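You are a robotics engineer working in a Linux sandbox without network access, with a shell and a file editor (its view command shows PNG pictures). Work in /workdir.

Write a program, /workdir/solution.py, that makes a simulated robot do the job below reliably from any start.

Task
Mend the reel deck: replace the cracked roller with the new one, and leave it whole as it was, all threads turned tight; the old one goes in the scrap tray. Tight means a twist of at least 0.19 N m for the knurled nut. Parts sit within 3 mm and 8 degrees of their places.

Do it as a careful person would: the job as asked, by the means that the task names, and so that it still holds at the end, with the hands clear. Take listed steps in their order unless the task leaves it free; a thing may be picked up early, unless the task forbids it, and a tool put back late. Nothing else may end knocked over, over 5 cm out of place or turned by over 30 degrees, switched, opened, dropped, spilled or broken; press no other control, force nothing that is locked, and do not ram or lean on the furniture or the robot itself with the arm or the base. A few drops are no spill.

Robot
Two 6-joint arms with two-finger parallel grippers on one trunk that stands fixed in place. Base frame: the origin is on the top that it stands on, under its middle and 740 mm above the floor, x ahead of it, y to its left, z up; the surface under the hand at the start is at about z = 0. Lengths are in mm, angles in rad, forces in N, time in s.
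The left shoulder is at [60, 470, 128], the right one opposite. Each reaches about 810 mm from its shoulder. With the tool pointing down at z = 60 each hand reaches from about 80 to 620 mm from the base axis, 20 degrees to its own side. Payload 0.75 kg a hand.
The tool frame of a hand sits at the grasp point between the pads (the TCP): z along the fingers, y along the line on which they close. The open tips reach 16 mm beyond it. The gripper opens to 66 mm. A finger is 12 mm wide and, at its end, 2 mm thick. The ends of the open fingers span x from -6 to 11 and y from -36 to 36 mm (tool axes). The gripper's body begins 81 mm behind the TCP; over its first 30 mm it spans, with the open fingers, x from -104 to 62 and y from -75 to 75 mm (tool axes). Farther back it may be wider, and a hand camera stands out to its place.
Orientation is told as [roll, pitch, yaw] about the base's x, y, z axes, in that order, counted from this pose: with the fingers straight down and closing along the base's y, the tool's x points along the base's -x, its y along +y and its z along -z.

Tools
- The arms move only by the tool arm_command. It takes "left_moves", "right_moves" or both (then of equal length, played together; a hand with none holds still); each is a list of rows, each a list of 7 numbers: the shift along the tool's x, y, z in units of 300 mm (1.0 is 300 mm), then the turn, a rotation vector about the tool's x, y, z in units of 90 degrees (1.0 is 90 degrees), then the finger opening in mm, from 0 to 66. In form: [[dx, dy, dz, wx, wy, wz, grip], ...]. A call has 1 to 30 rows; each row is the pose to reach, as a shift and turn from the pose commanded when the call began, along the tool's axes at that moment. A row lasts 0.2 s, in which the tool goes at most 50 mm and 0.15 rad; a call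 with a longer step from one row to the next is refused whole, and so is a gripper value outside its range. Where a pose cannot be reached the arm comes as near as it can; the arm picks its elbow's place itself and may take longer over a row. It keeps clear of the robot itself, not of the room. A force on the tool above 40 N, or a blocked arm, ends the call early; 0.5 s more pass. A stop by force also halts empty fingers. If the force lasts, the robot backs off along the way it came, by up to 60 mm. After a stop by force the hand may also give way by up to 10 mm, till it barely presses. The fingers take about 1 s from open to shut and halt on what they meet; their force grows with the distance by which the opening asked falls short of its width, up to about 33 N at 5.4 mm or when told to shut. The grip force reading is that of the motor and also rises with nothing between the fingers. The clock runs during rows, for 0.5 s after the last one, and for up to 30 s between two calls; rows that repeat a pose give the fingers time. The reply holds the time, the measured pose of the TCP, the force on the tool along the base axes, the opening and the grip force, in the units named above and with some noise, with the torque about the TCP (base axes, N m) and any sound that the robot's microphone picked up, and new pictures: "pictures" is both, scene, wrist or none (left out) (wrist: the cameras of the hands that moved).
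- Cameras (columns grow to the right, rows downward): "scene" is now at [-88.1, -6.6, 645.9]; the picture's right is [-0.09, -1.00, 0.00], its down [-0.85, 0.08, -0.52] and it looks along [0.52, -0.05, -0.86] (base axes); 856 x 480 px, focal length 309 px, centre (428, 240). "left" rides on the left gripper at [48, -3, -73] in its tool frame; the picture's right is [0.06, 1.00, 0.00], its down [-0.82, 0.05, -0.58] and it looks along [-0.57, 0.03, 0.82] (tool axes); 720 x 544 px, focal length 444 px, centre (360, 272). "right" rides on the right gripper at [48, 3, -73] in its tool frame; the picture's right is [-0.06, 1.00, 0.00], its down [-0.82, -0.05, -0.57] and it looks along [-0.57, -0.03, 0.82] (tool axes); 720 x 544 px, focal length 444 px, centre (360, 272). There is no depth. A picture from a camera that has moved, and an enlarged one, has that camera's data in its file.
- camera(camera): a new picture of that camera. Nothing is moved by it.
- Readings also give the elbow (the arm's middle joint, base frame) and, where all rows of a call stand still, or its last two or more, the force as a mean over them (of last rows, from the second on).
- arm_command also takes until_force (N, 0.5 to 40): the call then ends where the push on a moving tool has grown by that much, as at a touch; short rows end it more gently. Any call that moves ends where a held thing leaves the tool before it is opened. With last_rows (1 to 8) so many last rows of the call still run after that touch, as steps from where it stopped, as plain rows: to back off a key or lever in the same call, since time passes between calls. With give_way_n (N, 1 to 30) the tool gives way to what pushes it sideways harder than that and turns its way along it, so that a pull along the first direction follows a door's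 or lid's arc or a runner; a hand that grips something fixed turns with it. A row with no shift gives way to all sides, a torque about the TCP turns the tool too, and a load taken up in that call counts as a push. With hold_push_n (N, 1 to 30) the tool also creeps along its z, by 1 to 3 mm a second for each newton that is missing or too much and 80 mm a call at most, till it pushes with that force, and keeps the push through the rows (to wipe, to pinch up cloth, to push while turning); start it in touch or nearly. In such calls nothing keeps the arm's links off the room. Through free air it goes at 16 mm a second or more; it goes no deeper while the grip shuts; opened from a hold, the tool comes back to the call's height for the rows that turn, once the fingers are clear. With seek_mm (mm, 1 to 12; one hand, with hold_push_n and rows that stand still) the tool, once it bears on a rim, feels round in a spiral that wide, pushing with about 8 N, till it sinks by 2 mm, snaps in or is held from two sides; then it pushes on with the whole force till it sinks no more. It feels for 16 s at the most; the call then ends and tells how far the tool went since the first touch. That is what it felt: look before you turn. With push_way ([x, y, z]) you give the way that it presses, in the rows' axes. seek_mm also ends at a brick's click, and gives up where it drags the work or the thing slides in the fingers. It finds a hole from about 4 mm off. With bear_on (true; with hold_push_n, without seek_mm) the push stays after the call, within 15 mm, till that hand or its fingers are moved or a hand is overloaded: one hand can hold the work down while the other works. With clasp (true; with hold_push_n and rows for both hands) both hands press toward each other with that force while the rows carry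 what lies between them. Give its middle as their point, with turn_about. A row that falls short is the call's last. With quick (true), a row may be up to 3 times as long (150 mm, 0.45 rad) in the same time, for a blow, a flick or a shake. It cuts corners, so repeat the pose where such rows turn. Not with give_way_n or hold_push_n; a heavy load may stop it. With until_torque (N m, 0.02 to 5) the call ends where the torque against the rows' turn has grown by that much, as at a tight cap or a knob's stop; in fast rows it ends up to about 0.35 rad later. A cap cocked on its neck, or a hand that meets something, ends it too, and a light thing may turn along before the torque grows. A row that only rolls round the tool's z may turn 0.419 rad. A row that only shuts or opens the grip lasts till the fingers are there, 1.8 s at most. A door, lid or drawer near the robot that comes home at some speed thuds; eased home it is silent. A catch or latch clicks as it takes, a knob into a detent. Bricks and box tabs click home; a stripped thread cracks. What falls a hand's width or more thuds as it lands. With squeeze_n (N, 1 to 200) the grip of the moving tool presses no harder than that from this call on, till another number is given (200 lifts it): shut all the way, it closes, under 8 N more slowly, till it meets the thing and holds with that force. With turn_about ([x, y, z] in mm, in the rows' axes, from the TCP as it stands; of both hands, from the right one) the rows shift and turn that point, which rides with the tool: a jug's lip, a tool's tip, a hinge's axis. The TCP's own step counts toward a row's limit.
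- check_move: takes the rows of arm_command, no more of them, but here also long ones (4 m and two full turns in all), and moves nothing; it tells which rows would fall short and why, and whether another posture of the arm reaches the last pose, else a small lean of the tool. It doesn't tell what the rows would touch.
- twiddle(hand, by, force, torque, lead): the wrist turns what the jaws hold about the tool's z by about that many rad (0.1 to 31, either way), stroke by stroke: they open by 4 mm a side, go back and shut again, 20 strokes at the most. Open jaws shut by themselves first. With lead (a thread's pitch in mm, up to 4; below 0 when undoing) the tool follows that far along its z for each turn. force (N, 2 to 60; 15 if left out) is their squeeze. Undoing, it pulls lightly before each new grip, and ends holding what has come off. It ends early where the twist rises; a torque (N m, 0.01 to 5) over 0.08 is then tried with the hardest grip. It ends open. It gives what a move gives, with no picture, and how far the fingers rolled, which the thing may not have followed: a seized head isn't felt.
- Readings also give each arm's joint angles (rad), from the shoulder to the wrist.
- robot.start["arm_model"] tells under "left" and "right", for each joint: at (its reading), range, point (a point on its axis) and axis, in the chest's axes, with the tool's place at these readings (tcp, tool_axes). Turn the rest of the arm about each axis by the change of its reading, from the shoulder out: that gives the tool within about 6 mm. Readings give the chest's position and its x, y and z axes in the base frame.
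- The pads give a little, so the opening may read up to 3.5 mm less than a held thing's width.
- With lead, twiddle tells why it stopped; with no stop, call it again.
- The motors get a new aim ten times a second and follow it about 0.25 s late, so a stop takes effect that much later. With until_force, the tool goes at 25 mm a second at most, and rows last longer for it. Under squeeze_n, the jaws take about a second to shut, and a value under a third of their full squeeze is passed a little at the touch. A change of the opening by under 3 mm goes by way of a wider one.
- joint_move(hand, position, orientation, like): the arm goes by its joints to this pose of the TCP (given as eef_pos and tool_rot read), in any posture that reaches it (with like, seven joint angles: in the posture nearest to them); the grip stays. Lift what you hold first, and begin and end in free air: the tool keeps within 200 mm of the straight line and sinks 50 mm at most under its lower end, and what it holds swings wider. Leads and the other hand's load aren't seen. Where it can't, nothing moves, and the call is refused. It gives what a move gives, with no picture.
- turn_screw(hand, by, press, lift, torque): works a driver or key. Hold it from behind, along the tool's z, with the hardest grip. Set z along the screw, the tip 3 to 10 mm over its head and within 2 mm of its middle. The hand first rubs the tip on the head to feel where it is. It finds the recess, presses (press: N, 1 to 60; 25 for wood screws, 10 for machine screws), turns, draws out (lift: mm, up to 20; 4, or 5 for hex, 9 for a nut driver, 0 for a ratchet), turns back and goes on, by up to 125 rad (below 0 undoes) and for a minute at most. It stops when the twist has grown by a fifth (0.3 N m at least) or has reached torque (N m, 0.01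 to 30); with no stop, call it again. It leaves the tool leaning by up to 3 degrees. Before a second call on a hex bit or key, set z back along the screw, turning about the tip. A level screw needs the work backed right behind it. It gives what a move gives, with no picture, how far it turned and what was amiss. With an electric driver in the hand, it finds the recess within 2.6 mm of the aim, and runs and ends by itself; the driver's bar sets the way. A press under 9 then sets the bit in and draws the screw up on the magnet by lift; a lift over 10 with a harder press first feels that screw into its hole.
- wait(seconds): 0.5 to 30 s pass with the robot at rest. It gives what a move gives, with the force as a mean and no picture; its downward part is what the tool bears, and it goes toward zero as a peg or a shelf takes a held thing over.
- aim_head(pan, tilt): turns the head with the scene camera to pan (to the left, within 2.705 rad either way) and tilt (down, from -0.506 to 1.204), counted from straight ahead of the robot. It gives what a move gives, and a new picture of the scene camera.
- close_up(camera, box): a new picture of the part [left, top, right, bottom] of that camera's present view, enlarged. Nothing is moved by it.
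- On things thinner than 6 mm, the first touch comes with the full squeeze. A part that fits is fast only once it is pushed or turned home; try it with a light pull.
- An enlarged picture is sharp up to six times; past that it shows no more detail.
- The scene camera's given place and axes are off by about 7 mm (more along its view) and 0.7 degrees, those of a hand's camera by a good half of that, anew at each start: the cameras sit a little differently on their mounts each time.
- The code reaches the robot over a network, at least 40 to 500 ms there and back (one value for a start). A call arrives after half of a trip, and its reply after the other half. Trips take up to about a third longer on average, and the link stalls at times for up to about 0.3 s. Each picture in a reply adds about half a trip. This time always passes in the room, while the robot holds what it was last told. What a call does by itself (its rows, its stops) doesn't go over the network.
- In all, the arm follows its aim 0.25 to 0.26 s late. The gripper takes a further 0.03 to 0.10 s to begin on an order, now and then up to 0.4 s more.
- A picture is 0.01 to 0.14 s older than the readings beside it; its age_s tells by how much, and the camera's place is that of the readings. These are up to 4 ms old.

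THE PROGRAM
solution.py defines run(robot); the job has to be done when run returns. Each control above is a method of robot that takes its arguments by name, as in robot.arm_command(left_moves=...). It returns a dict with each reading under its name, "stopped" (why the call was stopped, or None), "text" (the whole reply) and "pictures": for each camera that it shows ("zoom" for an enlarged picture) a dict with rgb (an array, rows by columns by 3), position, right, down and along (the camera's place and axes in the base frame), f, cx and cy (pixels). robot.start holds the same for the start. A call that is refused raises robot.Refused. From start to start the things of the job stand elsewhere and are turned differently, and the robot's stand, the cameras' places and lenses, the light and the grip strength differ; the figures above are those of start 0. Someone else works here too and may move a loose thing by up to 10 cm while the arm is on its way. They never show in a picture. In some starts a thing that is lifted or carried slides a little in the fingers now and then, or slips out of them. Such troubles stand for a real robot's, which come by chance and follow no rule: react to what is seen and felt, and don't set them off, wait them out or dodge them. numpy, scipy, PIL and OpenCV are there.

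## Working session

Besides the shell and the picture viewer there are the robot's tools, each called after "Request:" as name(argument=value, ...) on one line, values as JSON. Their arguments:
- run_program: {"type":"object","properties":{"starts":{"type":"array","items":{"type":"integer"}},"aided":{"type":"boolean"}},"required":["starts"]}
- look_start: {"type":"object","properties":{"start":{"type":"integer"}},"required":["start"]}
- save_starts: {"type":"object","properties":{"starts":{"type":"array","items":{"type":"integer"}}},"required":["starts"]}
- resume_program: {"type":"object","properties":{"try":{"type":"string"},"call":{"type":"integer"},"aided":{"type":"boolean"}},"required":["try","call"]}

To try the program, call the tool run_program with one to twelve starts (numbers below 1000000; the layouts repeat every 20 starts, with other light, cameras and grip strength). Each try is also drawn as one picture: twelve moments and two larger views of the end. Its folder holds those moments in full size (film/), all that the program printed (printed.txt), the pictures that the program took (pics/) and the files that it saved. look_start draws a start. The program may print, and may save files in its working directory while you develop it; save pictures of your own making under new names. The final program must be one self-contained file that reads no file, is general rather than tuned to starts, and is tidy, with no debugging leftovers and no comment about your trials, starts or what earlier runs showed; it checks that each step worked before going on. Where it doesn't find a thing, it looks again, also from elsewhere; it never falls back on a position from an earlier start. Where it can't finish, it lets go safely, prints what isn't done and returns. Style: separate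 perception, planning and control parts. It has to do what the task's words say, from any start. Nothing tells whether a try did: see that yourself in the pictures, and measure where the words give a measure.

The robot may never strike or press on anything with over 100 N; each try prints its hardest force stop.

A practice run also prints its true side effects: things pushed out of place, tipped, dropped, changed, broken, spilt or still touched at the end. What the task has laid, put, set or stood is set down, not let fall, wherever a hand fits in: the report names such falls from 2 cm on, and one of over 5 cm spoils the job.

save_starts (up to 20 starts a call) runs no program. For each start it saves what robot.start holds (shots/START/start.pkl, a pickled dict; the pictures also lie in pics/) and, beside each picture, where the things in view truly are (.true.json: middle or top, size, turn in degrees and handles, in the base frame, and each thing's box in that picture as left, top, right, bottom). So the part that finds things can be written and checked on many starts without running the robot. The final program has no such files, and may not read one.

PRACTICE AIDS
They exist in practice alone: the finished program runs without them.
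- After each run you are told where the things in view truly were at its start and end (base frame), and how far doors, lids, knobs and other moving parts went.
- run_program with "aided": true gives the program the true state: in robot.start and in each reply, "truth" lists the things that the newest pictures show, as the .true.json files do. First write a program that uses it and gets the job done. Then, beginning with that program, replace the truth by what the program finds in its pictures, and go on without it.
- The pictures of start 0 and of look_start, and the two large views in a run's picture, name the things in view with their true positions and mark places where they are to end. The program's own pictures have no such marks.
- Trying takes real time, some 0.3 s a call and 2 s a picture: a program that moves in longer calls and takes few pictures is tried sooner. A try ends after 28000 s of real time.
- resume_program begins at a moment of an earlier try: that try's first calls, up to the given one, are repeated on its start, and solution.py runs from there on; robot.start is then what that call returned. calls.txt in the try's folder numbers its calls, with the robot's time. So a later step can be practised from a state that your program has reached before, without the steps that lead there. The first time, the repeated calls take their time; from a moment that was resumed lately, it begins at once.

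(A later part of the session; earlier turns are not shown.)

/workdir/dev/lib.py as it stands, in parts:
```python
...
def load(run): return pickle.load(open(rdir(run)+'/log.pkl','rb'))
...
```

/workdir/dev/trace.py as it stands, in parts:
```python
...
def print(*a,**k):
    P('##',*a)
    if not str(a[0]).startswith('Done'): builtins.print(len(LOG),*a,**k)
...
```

```bash
cd /workdir && cat src/b_vision.py; cat dev/lib.py dev/x2.py dev/x7.py dev/tr.sh
```

```text
# -------------------------------------------------------------- perception

DARK, TEAL, FAINT_TEAL, WOOD, LINE, RING, ANY = range(7)


class View:
    """A picture with the pose that its camera is believed to have."""

    def __init__(self, picture, camera=None):
        self.rgb = picture["rgb"]
        self.f = picture["f"]
        self.centre = np.array([picture["cx"], picture["cy"]]) - 0.5
        u, _, v = np.linalg.svd(np.c_[picture["right"], picture["down"], picture["along"]])
        self.told = pose(picture["position"], u @ v)
        self.camera = self.told if camera is None else camera
        smooth = cv2.GaussianBlur(self.rgb.astype(np.float32), (0, 0), 0.8)
        log = np.log(smooth + 12)
        self.light = smooth.mean(2)
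        self.shade = log.mean(2)
        self.green = log[..., 1] - log[..., 0]
        self.warm = log[..., 0] - log[..., 2]
        self.hidden = np.zeros(self.light.shape, np.uint8)

    def within(self, frame):
        """The same view for poses that are told in another frame."""
        view = copy.copy(self)
        view.camera = inverse(frame) @ self.camera
        return view

    def grain(self):
        """At each pixel, the cosine and sine of twice the edge's angle, or zero where there is no edge."""
        dy, dx = np.gradient(cv2.GaussianBlur(np.dstack([self.shade, self.green, self.warm]), (0, 0), 1.3), axis=(0, 1))
        grain = np.dstack([(dx * dx - dy * dy).sum(2), (2 * dx * dy).sum(2)])
        grain /= (dx * dx + dy * dy).sum(2, keepdims=True) + 0.025 ** 2
        grain[self.hidden > 0] = grain[[0, -1]] = grain[:, [0, -1]] = 0
        return grain

    def sample(self, image, points):
        last = np.array(self.light.shape[::-1]) - 1
        u, v = np.moveaxis(np.clip(np.round(self.project(points)), 0, last).astype(int), -1, 0)
        return image[v, u]

    def project(self, points):
        c = apply(inverse(self.camera), points)
        return self.centre + self.f * c[..., :2] / np.maximum(c[..., 2:], 1.0)

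    def on_plane(self, pixels, height):
        """Where the rays through these pixels meet a level plane."""
        flat = (np.asarray(pixels, float) - self.centre) / self.f
        rays = np.concatenate([flat, np.ones(flat.shape[:-1] + (1,))], -1) @ self.camera[:3, :3].T
        return self.camera[:3, 3] + rays * (height - self.camera[2, 3]) / np.minimum(rays[..., 2:], -1e-3)

    def shows(self, points, margin=4):
        uv = self.project(points)
        h, w = self.light.shape
        inside = (uv >= margin).all(-1) & (uv[..., 0] < w - 1 - margin) & (uv[..., 1] < h - 1 - margin)
        return inside & (self.sample(self.hidden, points) == 0) & (apply(inverse(self.camera), points)[..., 2] > 20)

    def silhouette(self, *solids):
        """The pixels within the hulls of these sets of points, as far as they are not hidden."""
        drawn = np.zeros(self.hidden.shape, np.uint8)
        for points in solids:
            uv = np.clip(np.round(self.project(points)), -5000, 5000).astype(np.int32)
            cv2.fillConvexPoly(drawn, cv2.convexHull(uv), 1)
        return drawn & ~self.hidden

    def hide(self, *solids):
        self.hidden = self.hidden | self.silhouette(*solids)


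class Outline:
    """Points on the edges of a thing, in its own frame.

    Each row holds a point, the edge's direction, the outward normal, the kind
    of contrast, and the depth of the wall under it. A wall that faces the
    camera shows its foot as the silhouette, one that faces away its top.
    """

    def __init__(self, *parts):
        self.rows = np.vstack([p.rows if isinstance(p, Outline) else p for p in parts])

    def seen_from(self, eye):
        rows = self.rows.copy()
        rows[:, 2] -= rows[:, 10] * facing(rows, eye)
        return rows


class RoundOutline:
    """The edges of a stack of discs (radius, foot, top), with rings on its end faces."""

    def __init__(self, discs, rings):
        self.discs, self.rings = discs, rings

    def seen_from(self, eye):
        rows = []
        for radius, foot, top in self.discs:
            for z, face_shows in ((foot, eye[2] < foot), (top, eye[2] > top)):
                rim = round_edge((0, 0, z), radius, round(3 * radius), ANY)
                rows.append(rim[facing(rim, eye) | face_shows])
            if np.hypot(*eye[:2]) > 1.5 * radius:
                for s in (1, -1):
                    n = turn("z", np.arctan2(eye[1], eye[0]) + s * np.arccos(radius / np.hypot(*eye[:2])))[:, 0]
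                    rows.append(line_edge(radius * n + (0, 0, foot + 2), radius * n + (0, 0, top - 2), 4, n, ANY))
        rows = np.vstack(rows + self.rings)
        rays = (eye - rows[:, :3]) / np.linalg.norm(eye - rows[:, :3], axis=1, keepdims=True)
        toward_eye = rows[:, :3] + np.arange(2.5, 30, 2)[:, None, None] * rays
        off_axis, z = np.hypot(toward_eye[..., 0], toward_eye[..., 1]), toward_eye[..., 2]
        hidden = sum((off_axis < radius - 0.3) & (z > foot) & (z < top) for radius, foot, top in self.discs)
        return rows[~hidden.any(0)]


def facing(rows, eye):
    return ((eye - rows[:, :3]) * rows[:, 6:9]).sum(1) > 0


def line_edge(a, b, count, normal, kind, wall=0.0):
    a, b = np.array(a, float), np.array(b, float)
    rest = np.r_[(b - a) / np.linalg.norm(b - a), normal, kind, wall]
    return np.c_[np.linspace(a, b, count), np.tile(rest, (count, 1))]


def round_edge(centre, radius, count, kind, wall=0.0):
    angle = np.arange(count) * 2 * np.pi / count
    normal = np.c_[np.cos(angle), np.sin(angle), 0 * angle]
    along = np.c_[-np.sin(angle), np.cos(angle), 0 * angle]
    return np.c_[centre + radius * normal, along, normal, np.tile([kind, wall], (count, 1))]


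def box_edges(x0, x1, y0, y1, z, spacing, kind, wall=0.0, corner=2.5):
    nx, ny = (max(3, round(d / spacing)) for d in (x1 - x0, y1 - y0))
    return np.vstack(
        [line_edge((x, y0 + corner, z), (x, y1 - corner, z), ny, (s, 0, 0), kind, wall) for x, s in ((x0, -1), (x1, 1))]
        + [line_edge((x0 + corner, y, z), (x1 - corner, y, z), nx, (0, s, 0), kind, wall) for y, s in ((y0, -1), (y1, 1))])


def edges_in(view, outline, place):
    """The outline's visible points, with their pixels, their outward normals in the picture and their kinds."""
    rows = outline.seen_from(apply(inverse(place), view.camera[:3, 3]))
    points, along, normals = apply(place, rows[:, :3]), rows[:, 3:6] @ place[:3, :3].T, rows[:, 6:9] @ place[:3, :3].T
    uv = view.project(points)
    tangent = view.project(points + 0.2 * along) - uv
    n = np.c_[tangent[:, 1], -tangent[:, 0]]
    n /= np.linalg.norm(n, axis=1, keepdims=True) + 1e-9
    outward = ((view.project(points + 0.2 * normals) - uv) * n).sum(1, keepdims=True) >= 0
    return points, uv, np.where(outward, n, -n), rows[:, 9].astype(int)


def find_edges(view, outline, place, reach):
    """Search across each edge point for the expected contrast, up to `reach` pixels away."""
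    points, uv, n, kind = edges_in(view, outline, place)
    steps = np.arange(-reach - 2, reach + 2.01, 0.5)
    profiles = 0
    for aside in (-1.5, 0, 1.5):
        at = ((uv + aside * n[:, ::-1] * (-1, 1))[:, None] + steps[:, None] * n[:, None]).astype(np.float32)
        profiles += np.array([cv2.remap(c, at[..., 0], at[..., 1], cv2.INTER_LINEAR, borderMode=cv2.BORDER_REPLICATE)
                              for c in (view.light, view.shade, view.green, view.warm)]) / 3
    light, shade, green, warm = profiles[:, :, 6:-2] - profiles[:, :, 2:-6]
    light = light / (profiles[0].max(1, keepdims=True) + 12)
    valley = (profiles[1, :, :-8] + profiles[1, :, 8:]) / 2 - profiles[1, :, 4:-4]
    score = np.choose(kind[:, None], [
        1.5 * light, -1.5 * green, -4 * green, -warm, 1.5 * valley, -1.5 * valley,
        np.sqrt(shade ** 2 + green ** 2 + warm ** 2)])
    best = np.clip(score.argmax(1), 1, score.shape[1] - 2)
    a, b, c = (score[np.arange(len(best)), best + k] for k in (-1, 0, 1))
    offset = steps[4:-4][best] + 0.5 * np.clip((a - c) / (2 * np.minimum(a - 2 * b + c, -1e-6)), -1, 1)
    shown = view.shows(points)
    return points, uv + offset[:, None] * n, n, shown & (b > 0.12) & (b >= a) & (b >= c), shown


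class Fit:
    """The pose of a thing, with how many of its edge points were found and how many are in view."""

    def __init__(self, place, found=0, shown=0):
        self.place, self.found, self.shown = place, found, shown
        self.quality = found - shown / 2

    def good(self, count, share):
        return self.found >= count and self.found >= share * self.shown


def align(view, outline, guess, spread, pivot=None, start=None, reaches=(10, 6, 4, 3, 3), slack=1.2):
    """Fit the pose of an outline to a picture.

    `spread` tells how far it may be from `guess`: three turns about `pivot`, then three shifts.
    """
    pivot = apply(inverse(guess), guess[:3, 3] if pivot is None else pivot)
    weight = np.asarray(spread, float) ** -2
    place = guess if start is None else start
    axes, eye = view.camera[:3, :3], view.camera[:3, 3]
    for reach in reaches:
        points, pixels, n, ok, shown = find_edges(view, outline, place, reach)
        local, pixels, n = apply(inverse(place), points[ok]), pixels[ok], n[ok]
        for _ in range(6):
            points, middle = apply(place, local), apply(place, pivot)
            c = (points - eye) @ axes
            miss = ((view.centre + view.f * c[:, :2] / c[:, 2:] - pixels) * n).sum(1)
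            slope = view.f / c[:, 2:] * np.c_[n, -(n * c[:, :2]).sum(1) / c[:, 2]] @ axes.T
            jacobian = np.c_[np.cross(points - middle, slope), slope]
            trust = (1 + (miss / max(slack, reach / 2.5)) ** 2) ** -2
            back = np.r_[to_rotvec(guess[:3, :3] @ place[:3, :3].T), apply(guess, pivot) - middle]
            step = np.linalg.solve(jacobian.T @ (jacobian * trust[:, None]) + np.diag(weight),
                                   weight * back - jacobian.T @ (trust * miss))
            place = pose(middle + step[3:], from_rotvec(step[:3])) @ pose(-middle) @ place
    return Fit(place, int((np.abs(miss) < slack).sum()), int(shown.sum()))


def likely_poses(view, outline, places, shifts, keep=4):
    """Try each place with each shift, and keep those whose outlines follow the picture's edges best."""
    grain, found = view.grain(), []
    for place in places:
        points, _, n, _ = edges_in(view, outline, place)
        expected = np.c_[n[:, 0] ** 2 - n[:, 1] ** 2, 2 * n[:, 0] * n[:, 1]]
        votes = np.einsum("spc,pc->s", view.sample(grain, points + shifts[:, None]), expected) / len(n)
        found.append((votes.max(), shifted(place, shifts[votes.argmax()])))
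    return [place for _, place in sorted(found, key=lambda f: -f[0])[:keep]]


def grid(*axes):
    """All shifts within a box; each axis is told by its half width and its step."""
    steps = [step * np.arange(-round(half / step), round(half / step) + 1) for half, step in axes]
    return np.stack(np.meshgrid(*steps), -1).reshape(-1, len(axes))


def rough_poses(view, outline, guess, span=72, keep=4):
    """Likely poses when the guess may be many pixels off: slide, turn and scale the outline over the picture."""
    shrink, pad = 4, 60
    fields = {}
    for kind, channel in ((DARK, view.shade), (TEAL, -view.green), (WOOD, -view.warm)):
        small = cv2.resize(channel, None, fx=1 / shrink, fy=1 / shrink, interpolation=cv2.INTER_AREA)
        g = np.stack(np.gradient(cv2.GaussianBlur(small, (0, 0), 0.9))[::-1], -1)
        g = g / (np.linalg.norm(g, axis=-1, keepdims=True) + 0.05) * (view.hidden[::shrink, ::shrink, None] == 0)
        fields[kind] = np.pad(g, ((pad, pad), (pad, pad), (0, 0)))
    s = span // shrink
    distance = np.linalg.norm(guess[:3, 3] - view.camera[:3, 3])
    found = []
    for roll in np.linspace(-0.12, 0.12, 7):
        for nearer in np.linspace(-0.06, 0.06, 5):
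            place = view.camera @ upright((0, 0, nearer * distance), roll) @ inverse(view.camera) @ guess
            _, uv, normals, kinds = edges_in(view, outline, place)
            votes = np.zeros((2 * s + 1, 2 * s + 1))
            for (u, v), n, kind in zip(np.round((uv + 0.5) / shrink - 0.5).astype(int) + pad, normals, kinds):
                if kind in fields and s <= u < fields[kind].shape[1] - s and s <= v < fields[kind].shape[0] - s:
                    votes += np.maximum(fields[kind][v - s:v + s + 1, u - s:u + s + 1] @ n, 0) ** 2
            dv, du = (np.array(np.unravel_index(votes.argmax(), votes.shape)) - s) * shrink / view.f
            slide = view.camera @ pose(axes=from_rotvec((-dv, du, 0))) @ inverse(view.camera)
            found.append((votes.max(), slide @ place))
    return [place for _, place in sorted(found, key=lambda f: -f[0])[:keep]]


def finger_outline(opening):
    edges = (((5, 0, 16.2), (-3, -0.1, 15.9), 6, (0, -1, 0.3)),
             ((-3.73, 0.55, 10), (-21.19, 5.44, -38), 14, (0, -1, 0)),
             ((8.75, 2.81, 14), (14.47, 14.85, -14), 14, (1, 0, 1)))
    out = np.array([0, opening / 2, 0])
    return Outline(*[line_edge((a + out) * (1, s, 1), (b + out) * (1, s, 1), count, np.multiply(n, (1, s, 1)), DARK)
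                     for s in (1, -1) for a, b, count, n in edges])


def hide_fingers(view, tool, opening):
    hull = np.array([(7, -1, 17), (-7.5, -1, 17), (10, 3, 17), (-26, 5, -48), (18, 18, -17), (24, 4, -25),
                     (24, 75, -36), (-26, 75, -48), (-10, 75, -70), (-20, 7, -70)], float)
    for s in (1, -1):
        view.hide(apply(tool, (hull + (0, opening / 2, 0)) * (1, s, 1)))


def find_mount(picture, told_mount, opening):
    """The pose of a hand's camera in its tool frame, from the silhouettes of the fingers."""
    view = View(picture, np.eye(4))
    outline, guess = finger_outline(opening), inverse(told_mount)
    points, _, n, _ = edges_in(view, outline, guess)
    g = np.stack(np.gradient(cv2.GaussianBlur(view.shade, (0, 0), 3))[::-1], -1)
    g /= np.linalg.norm(g, axis=-1, keepdims=True) + 0.03
    shifts = grid((9, 1), (9, 1), (20, 2))
    uv = np.round(view.project(points + shifts[:, None])).astype(int)
    votes = (g[uv[..., 1].clip(0, g.shape[0] - 1), uv[..., 0].clip(0, g.shape[1] - 1)] * n).sum(-1).clip(0).sum(1)
    fit = align(view, outline, guess, (0.015, 0.015, 0.015, 8, 8, 18), pivot=np.zeros(3),
                start=shifted(guess, shifts[votes.argmax()]), reaches=(8, 5, 3, 3))
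    return Fit(inverse(fit.place), fit.found, fit.shown)

import sys,glob,json,os,pickle
from PIL import Image, ImageDraw
for f in sorted(glob.glob('/workdir/src/[a-z]_*.py')): exec(compile(open(f).read(),f,'exec'))
np.set_printoptions(linewidth=200,suppress=True,precision=2)
def rdir(run): return glob.glob(f'/workdir/runs/{run:03d}_*')[0]
def load(run): return pickle.load(open(rdir(run)+'/log.pkl','rb'))
def pic(f):
    j=json.load(open(f[:-4]+'.json')); p={k:(np.array(v) if isinstance(v,list) else v) for k,v in j.items()}
    p['rgb']=np.array(Image.open(f).convert('RGB')); return p
def sheet(files,out='/workdir/view/a.png',cols=3,scale=0.6,labels=None):
    ims=[Image.open(f).convert('RGB') if isinstance(f,str) else Image.fromarray(f) for f in files]
    w=int(max(i.width for i in ims)*scale); h=int(max(i.height for i in ims)*scale)
    W=Image.new('RGB',(w*cols,h*((len(ims)+cols-1)//cols))); d=ImageDraw.Draw(W)
    for k,im in enumerate(ims):
        W.paste(im.resize((int(im.width*scale),int(im.height*scale)),Image.LANCZOS),((k%cols)*w,(k//cols)*h))
        lab=labels[k] if labels else (os.path.basename(files[k]) if isinstance(files[k],str) else '')
        d.text(((k%cols)*w+3,(k//cols)*h+3),str(lab),fill=(255,255,0))
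    W.save(out)
def crop(view,centre,half,zoom,pts=(),gamma=0.7):
    u,v=np.round(view.project(np.array(centre,float))).astype(int)
    im=cv2.copyMakeBorder(view.rgb,half,half,half,half,cv2.BORDER_CONSTANT)
    u=int(np.clip(u,0,view.rgb.shape[1])); v=int(np.clip(v,0,view.rgb.shape[0]))
    im=cv2.resize(im[v:v+2*half,u:u+2*half],None,fx=zoom,fy=zoom,interpolation=cv2.INTER_CUBIC)
    im=(255*(im/255.)**gamma).astype(np.uint8)
    cols=[(0,255,0),(255,0,255),(0,255,255),(255,255,0),(255,0,0),(80,80,255)]
    for k,P in enumerate(pts):
        for q in view.project(np.array(P,float).reshape(-1,3)):
            q=(q-(u-half,v-half)+0.5)*zoom-0.5
            cv2.circle(im,(int(round(q[0])),int(round(q[1]))),1,cols[k%6],-1)
    return im
def circ(c,r,n=24):
    a=np.arange(n)*2*np.pi/n; return np.array(c)+r*np.c_[np.cos(a),np.sin(a),0*a]
def rd(run,start): return f'/workdir/runs/{run:03d}_start{start}'
def views(run,start):
    d=rd(run,start); V=pickle.load(open(d+'/views.pkl','rb')); fs=sorted(glob.glob(d+'/pics/*.png'),key=lambda f:int(os.path.basename(f).split('_')[0]))
    fs=[f for f in fs if not os.path.basename(f).startswith('000_')]
    for v in V: v['file']=fs[v['pic']-1]
    return V
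def mkview(v):
    p=pic(v['file']); w=View(p,v['camera']); w.hidden=np.unpackbits(v['hidden'])[:w.light.size].reshape(w.light.shape); return w
def overlay(w,items,gamma=0.7,zoom=1):
    im=(255*(w.rgb/255.)**gamma).astype(np.uint8)
    im=cv2.resize(im,None,fx=zoom,fy=zoom,interpolation=cv2.INTER_CUBIC)
    for w,outline,place in items:
        pts,px,n,ok,shown=find_edges(w,outline,place,3); uv=w.project(pts)
        for q,r,o,s,nn in zip(uv,px,ok,shown,n):
            if s: cv2.circle(im,tuple(np.round((q+.5)*zoom-.5).astype(int)),2,(0,255,0) if o and abs((q-r)@nn)<1.2 else (255,0,255),-1)
    return im

def show(V,half=80,zoom=3,cols=4):
    ims=[];labs=[]
    for v in V:
        w=mkview(v); sh=globals()[v['args'][0]]
        o=overlay(w,[(w,sh.outline,v['place'])],zoom=zoom,gamma=.6); h=int(half*zoom)
        u,vv=np.round(w.project(apply(v['place'],(0,0,12)))*zoom).astype(int); o=cv2.copyMakeBorder(o,h,h,h,h,cv2.BORDER_CONSTANT)
        u=np.clip(u,0,o.shape[1]-2*h); vv=np.clip(vv,0,o.shape[0]-2*h)
        ims.append(o[vv:vv+2*h,u:u+2*h]); labs.append(f"{os.path.basename(v['file'])} p{v['pic']} {v['fn']} {v['found']}/{v['shown']}")
    sheet(ims,cols=cols,scale=1,labels=labs)
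# x2.py RUN cols s:p ... : overlay of last part fit + colour patch
exec(open('/workdir/dev/lib.py').read())
run=int(sys.argv[1]); ims=[];labs=[]
for a in sys.argv[3:]:
    s,p=map(int,a.split(':'))
    v=[v for v in views(run,s) if v['pic']==p and v['fn'] in('fit_resting','fit_anyhow')][-1]
    w=mkview(v); sh=globals()[v['args'][0]]; im=overlay(w,[(w,sh.outline,v['place'])],gamma=0.8)
    patch=patch_near(w,sh,v['place'],20); drawn=w.silhouette(*sh.solids(v['place']))
    cv2.drawContours(im,cv2.findContours(patch,cv2.RETR_LIST,cv2.CHAIN_APPROX_NONE)[0],-1,(255,255,0),1)
    t=tint(w)[:,drawn>0]
    print(a,v['found'],v['shown'],'share',round(overlap(drawn,drawn&patch),2),'overlap',round(overlap(drawn,patch),2),'tint',np.percentile(t,[15,50,85],axis=1).T.round(2).tolist(),'ref',(np.array([w.shade,w.green,w.warm])-tint(w))[:,5:-5,5:-5].mean((1,2)))
    ims.append(im); labs.append(a)
sheet(ims,cols=int(sys.argv[2]),scale=0.75,labels=labs)
# x7.py RUN scale cols s:p ... plain pictures
exec(open('/workdir/dev/lib.py').read())
def pics(run,start):
    fs=sorted(glob.glob(rd(run,start)+'/pics/*.png'),key=lambda f:int(os.path.basename(f).split('_')[0]))
    return [None]+[f for f in fs if not os.path.basename(f).startswith('000_')]
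ims=[]
for a in sys.argv[4:]:
    im=Image.open(pics(int(sys.argv[1]),int(a.split(':')[0]))[int(a.split(':')[1])]).convert('RGB'); im.thumbnail((720,544)); ims.append(np.array(im))
sheet(ims,cols=int(sys.argv[3]),scale=float(sys.argv[2]),labels=sys.argv[4:])
#!/bin/bash
# tr.sh RUN START FROM TO : trace lines between two call numbers
awk -v a=$3 -v b=$4 '{n=substr($1,2)+0; if(n>=a&&n<=b) print}' /workdir/runs/$(printf %03d $1)_start$2/trace.txt | grep -v "snapshot\|stroke ->\|twist ->" | sed 's/np.float64//g; s/array//g' | cut -c1-${5:-230}
```

```bash
cd /workdir && dev/tr.sh 18 24 232 270 200; dev/tr.sh 18 24 490 1200 200 | grep -v "look\|candidates" | head -40
```

```text
[232 t381] ## the cracked roller slipped out of the fingers; trying again
[234 t384] search cracked roller
[238 t389]  candidates -> [([364., 92., 63.])]
[241 t394]   look pic40 tcp [ -9.15 79.55 136.67] Fz 5.7 deck 76/88 d[ 1.22 -0.06 -1.25] 0.34deg
[241 t394]  sight -> False 71/105 71/105 cracked roller at [-10.42 79.61 62.6 ] tilt 0.0 | T [329.0, 93.0, 107.0] err [ 30.6 6.6 -35.4] yaw -88.0 tilt 17
[248 t404]  candidates -> [([364., 92., 63.]), ([ 224., -453., 5.])]
[253 t414]   look pic44 tcp [ -9.54 79.36 140.15] Fz 5.9 deck 77/89 d[ 0.31 0.41 -0.22] 0.10deg
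[253 t414]  sight -> False 68/105 68/105 cracked roller at [-10.09 79.36 62.6 ] tilt 0.0 | T [329.0, 93.0, 107.0] err [ 30.9 6.4 -35.4] yaw -88.0 tilt 17
[259 t426]   look pic45 tcp [-145.02 -466.6 83.42] Fz 7.6
[259 t426]  sight -> False 17/104 66/90 cracked roller at [-145.44 -466.35 5. ] tilt 0.0 | T [329.0, 93.0, 107.0] err [-104.4 -539.3 -93. ] yaw -88.0 tilt 17
[265 t437]  candidates -> [([364., 92., 63.])]
[269 t447]   look pic48 tcp [-11.43 78.69 139.87] Fz 3.4 deck 77/89 d[-0.2 -0.15 0.22] 0.18deg
[269 t447]  sight -> False 71/105 71/105 cracked roller at [-10.8 79.51 62.6 ] tilt 0.0 | T [329.0, 93.0, 107.0] err [ 30.2 6.5 -35.4] yaw -88.0 tilt 17
[494 t847]  sight -> False 69/105 69/105 cracked roller at [-10.82 79.49 62.6 ] tilt 0.0 | T [329.0, 93.0, 107.0] err [ 30.2 6.5 -35.4] yaw -88.0 tilt 17
[501 t856]  sight -> False 29/99 37/101 cracked roller at [-16.27 55.47 62.6 ] tilt 0.0 | T [329.0, 93.0, 107.0] err [ 24.7 -17.5 -35.4] yaw -88.0 tilt 17
[507 t866] take left cracked roller
[507 t866]  search cracked roller
[513 t877]   sight -> False 72/105 72/105 cracked roller at [-10.77 79.69 62.6 ] tilt 0.0 | T [329.0, 93.0, 107.0] err [ 30.2 6.7 -35.4] yaw -88.0 tilt 17
[523 t894]   sight -> False 72/105 72/105 cracked roller at [-10.22 79.56 62.6 ] tilt 0.0 | T [329.0, 93.0, 107.0] err [ 30.8 6.6 -35.4] yaw -88.0 tilt 17
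[529 t906]   sight -> False 15/104 66/90 cracked roller at [-143.74 -466.38 5. ] tilt 0.0 | T [329.0, 93.0, 107.0] err [-102.7 -539.4 -93. ] yaw -88.0 tilt 17
[539 t928]   sight -> False 72/105 72/105 cracked roller at [-10.84 79.48 62.6 ] tilt 0.0 | T [329.0, 93.0, 107.0] err [ 30.2 6.5 -35.4] yaw -88.0 tilt 17
[546 t937]   sight -> False 26/98 26/55 cracked roller at [-21.45 62.13 62.6 ] tilt 0.0 | T [329.0, 93.0, 107.0] err [ 19.5 -10.9 -35.4] yaw -88.0 tilt 17
[552 t948] ## the cracked roller was not found; trying again
[552 t948] search cracked roller
[558 t958]  sight -> False 72/105 72/105 cracked roller at [-10.39 79.46 62.6 ] tilt 0.0 | T [329.0, 93.0, 107.0] err [ 30.6 6.5 -35.4] yaw -88.0 tilt 17
[569 t977]  sight -> False 65/105 65/105 cracked roller at [-10.37 79.57 62.6 ] tilt 0.0 | T [329.0, 93.0, 107.0] err [ 30.6 6.6 -35.4] yaw -88.0 tilt 17
[575 t988]  sight -> False 17/103 66/90 cracked roller at [-141.41 -460.58 5. ] tilt 0.0 | T [329.0, 93.0, 107.0] err [-100.4 -533.6 -93. ] yaw -88.0 tilt 17
[585 t1009]  sight -> False 72/105 72/105 cracked roller at [-10.84 79.48 62.6 ] tilt 0.0 | T [329.0, 93.0, 107.0] err [ 30.2 6.5 -35.4] yaw -88.0 tilt 17
[592 t1018]  sight -> False 29/94 35/66 cracked roller at [-21.13 62.55 62.6 ] tilt 0.0 | T [329.0, 93.0, 107.0] err [ 19.9 -10.5 -35.4] yaw -88.0 tilt 17
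[599 t1030] take left cracked roller
[599 t1030]  search cracked roller
[606 t1042]   sight -> False 70/105 70/105 cracked roller at [-10.3 79.54 62.6 ] tilt 0.0 | T [329.0, 93.0, 107.0] err [ 30.7 6.5 -35.4] yaw -88.0 tilt 17
[610 t1051]   sight -> False 0/102 1/88 cracked roller at [ 63.97 496.56 5. ] tilt 0.0 T none
[620 t1068]   sight -> False 69/105 69/105 cracked roller at [-10.3 79.54 62.6 ] tilt 0.0 | T [329.0, 93.0, 107.0] err [ 30.7 6.5 -35.4] yaw -88.0 tilt 17
[626 t1079]   sight -> False 17/104 56/76 cracked roller at [-150.1 -464.53 5. ] tilt 0.0 | T [329.0, 93.0, 107.0] err [-109.1 -537.5 -93. ] yaw -88.0 tilt 17
[637 t1102]   sight -> False 70/105 70/105 cracked roller at [-10.82 79.49 62.6 ] tilt 0.0 | T [329.0, 93.0, 107.0] err [ 30.2 6.5 -35.4] yaw -88.0 tilt 17
[644 t1111]   sight -> False 29/98 41/90 cracked roller at [-20.55 61.85 62.6 ] tilt 0.0 | T [329.0, 93.0, 107.0] err [ 20.4 -11.1 -35.4] yaw -88.0 tilt 17
[650 t1121] ## the cracked roller was not found; trying again
[650 t1121] search cracked roller
[657 t1133]  sight -> False 0/103 0/90 cracked roller at [ 61.74 498.61 5. ] tilt 0.0 T none
[661 t1142]  sight -> False 71/105 71/105 cracked roller at [-10.4 79.42 62.6 ] tilt 0.0 | T [329.0, 93.0, 107.0] err [ 30.6 6.4 -35.4] yaw -88.0 tilt 17
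[671 t1160]  sight -> False 75/105 75/105 cracked roller at [-10.83 79.69 62.6 ] tilt 0.0 | T [329.0, 93.0, 107.0] err [ 30.2 6.7 -35.4] yaw -88.0 tilt 17
[677 t1171]  sight -> False 15/104 32/52 cracked roller at [-150.54 -464.29 5. ] tilt 0.0 | T [329.0, 93.0, 107.0] err [-109.5 -537.3 -93. ] yaw -88.0 tilt 17
[688 t1194]  sight -> False 68/105 68/105 cracked roller at [-10.82 79.49 62.6 ] tilt 0.0 | T [329.0, 93.0, 107.0] err [ 30.2 6.5 -35.4] yaw -88.0 tilt 17
[695 t1203]  sight -> False 29/98 50/90 cracked roller at [-20.62 62.49 62.6 ] tilt 0.0 | T [329.0, 93.0, 107.0] err [ 20.4 -10.5 -35.4] yaw -88.0 tilt 17
[704 t1218]  sight -> False 5/100 61/90 cracked roller at [ 39.91 143.05 5. ] tilt 0.0 T none
[707 t1224] take left cracked roller
[707 t1224]  search cracked roller
[715 t1236]   sight -> False 90/98 90/98 cracked roller at [-19.78 80.47 62.6 ] tilt 0.0 | T [328.0, 95.0, 97.0] err [ 22.2 5.5 -25.4] yaw -89.0 tilt 0
[719 t1246]   sight -> False 0/102 0/90 cracked roller at [ 56.34 489.59 5. ] tilt 0.0 T none
[729 t1263]   sight -> False 91/101 91/101 cracked roller at [-20.03 80.55 62.6 ] tilt 0.0 | T [328.0, 95.0, 97.0] err [ 22. 5.6 -25.4] yaw -89.0 tilt 0
[735 t1275]   sight -> False 15/103 66/90 cracked roller at [-143.02 -463.46 5. ] tilt 0.0 | T [328.0, 95.0, 97.0] err [-101. -538.5 -83. ] yaw -89.0 tilt 0
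[745 t1296]   sight -> False 89/101 89/101 cracked roller at [-20.03 80.57 62.6 ] tilt 0.0 | T [328.0, 95.0, 97.0] err [ 22. 5.6 -25.4] yaw -89.0 tilt 0
```

```bash
cd /workdir && cat > dev/y1.py <<'EOF'
import pickle,glob
for d in sorted(glob.glob('runs/01[3678]_start*')):
    try: L=pickle.load(open(d+'/log.pkl','rb'))
    except Exception as e: continue
    for n,name,kw,r in L:
        if r.get('stopped') and 'force' not in r['stopped'] and 'torque' not in r['stopped'] and 'twist' not in r['stopped']:
            s='left' if 'left_moves' in kw else 'right'
            print(d[5:],n,s,r['stopped'][:70],r[s+'_gripper_width'],r[s+'_eef_pos'])
EOF
python3 dev/y1.py | head -50; dev/tr.sh 18 21 380 470 190 | head -60
```

```text
013_start3 173 right stopped in row 10 (right hand): the held thing left the tool; the comm 0.0 [209.8, -163.1, 163.5]
013_start9 181 right stopped in row 11 (right hand): the held thing left the tool; the comm 0.0 [177.9, -213.0, 160.4]
016_start14 95 left stopped in row 6 (left hand): the held thing left the tool; the comman 0.0 [278.0, 91.3, 149.2]
016_start15 167 right stopped in row 8 (right hand): the held thing left the tool; the comma 0.0 [214.3, -168.6, 159.4]
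016_start5 85 left stopped in row 9 (left hand): the held thing left the tool; the comman 0.0 [172.9, 205.1, 159.5]
016_start9 187 right stopped in row 9 (right hand): the held thing left the tool; the comma 0.0 [213.3, -187.2, 162.2]
017_start14 352 left stopped in row 6 (left hand): the held thing left the tool; the comman 0.0 [350.9, 227.7, 155.6]
017_start14 789 left stopped in row 9 (left hand): the held thing left the tool; the comman 0.0 [191.3, 218.9, 77.8]
017_start14 857 left stopped in row 10 (left hand): the held thing left the tool; the comma 0.0 [102.1, 289.7, 56.8]
017_start5 333 left stopped in row 9 (left hand): the held thing left the tool; the comman 0.0 [133.2, 148.6, 68.6]
017_start8 574 left stopped in row 2 (left hand): the held thing left the tool; the comman 0.0 [267.6, -3.2, 151.1]
[380 t630] >> joint_move stops so far: 7, the hardest at 52 N
[381 t634] >> arm_command stops so far: 7, the hardest at 52 N
[382 t640] >> arm_command stops so far: 7, the hardest at 52 N
[383 t643] >> arm_command stops so far: 7, the hardest at 52 N
[384 t644] >> arm_command stops so far: 7, the hardest at 52 N
[385 t654] >> arm_command stops so far: 7, the hardest at 52 N
[385 t654] >> arm_command stopped in row 24 (right hand): the force on the tool changed by as much as was asked; the commanded pose now lies on the row's line, as far along as the tool got
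[385 t654] let_go right
[386 t655]  >> arm_command stops so far: 7, the hardest at 52 N
[387 t656]  >> joint_move stops so far: 7, the hardest at 52 N
[388 t658]  >> arm_command stops so far: 7, the hardest at 52 N
[389 t661] >> arm_command stops so far: 7, the hardest at 52 N
[389 t661] ## Stopped: the right hand met something on its way. Not done: fit the new roller, fit the cover, fit and tighten the right nut, fit and tighten the left nut, bring the hands clea
```

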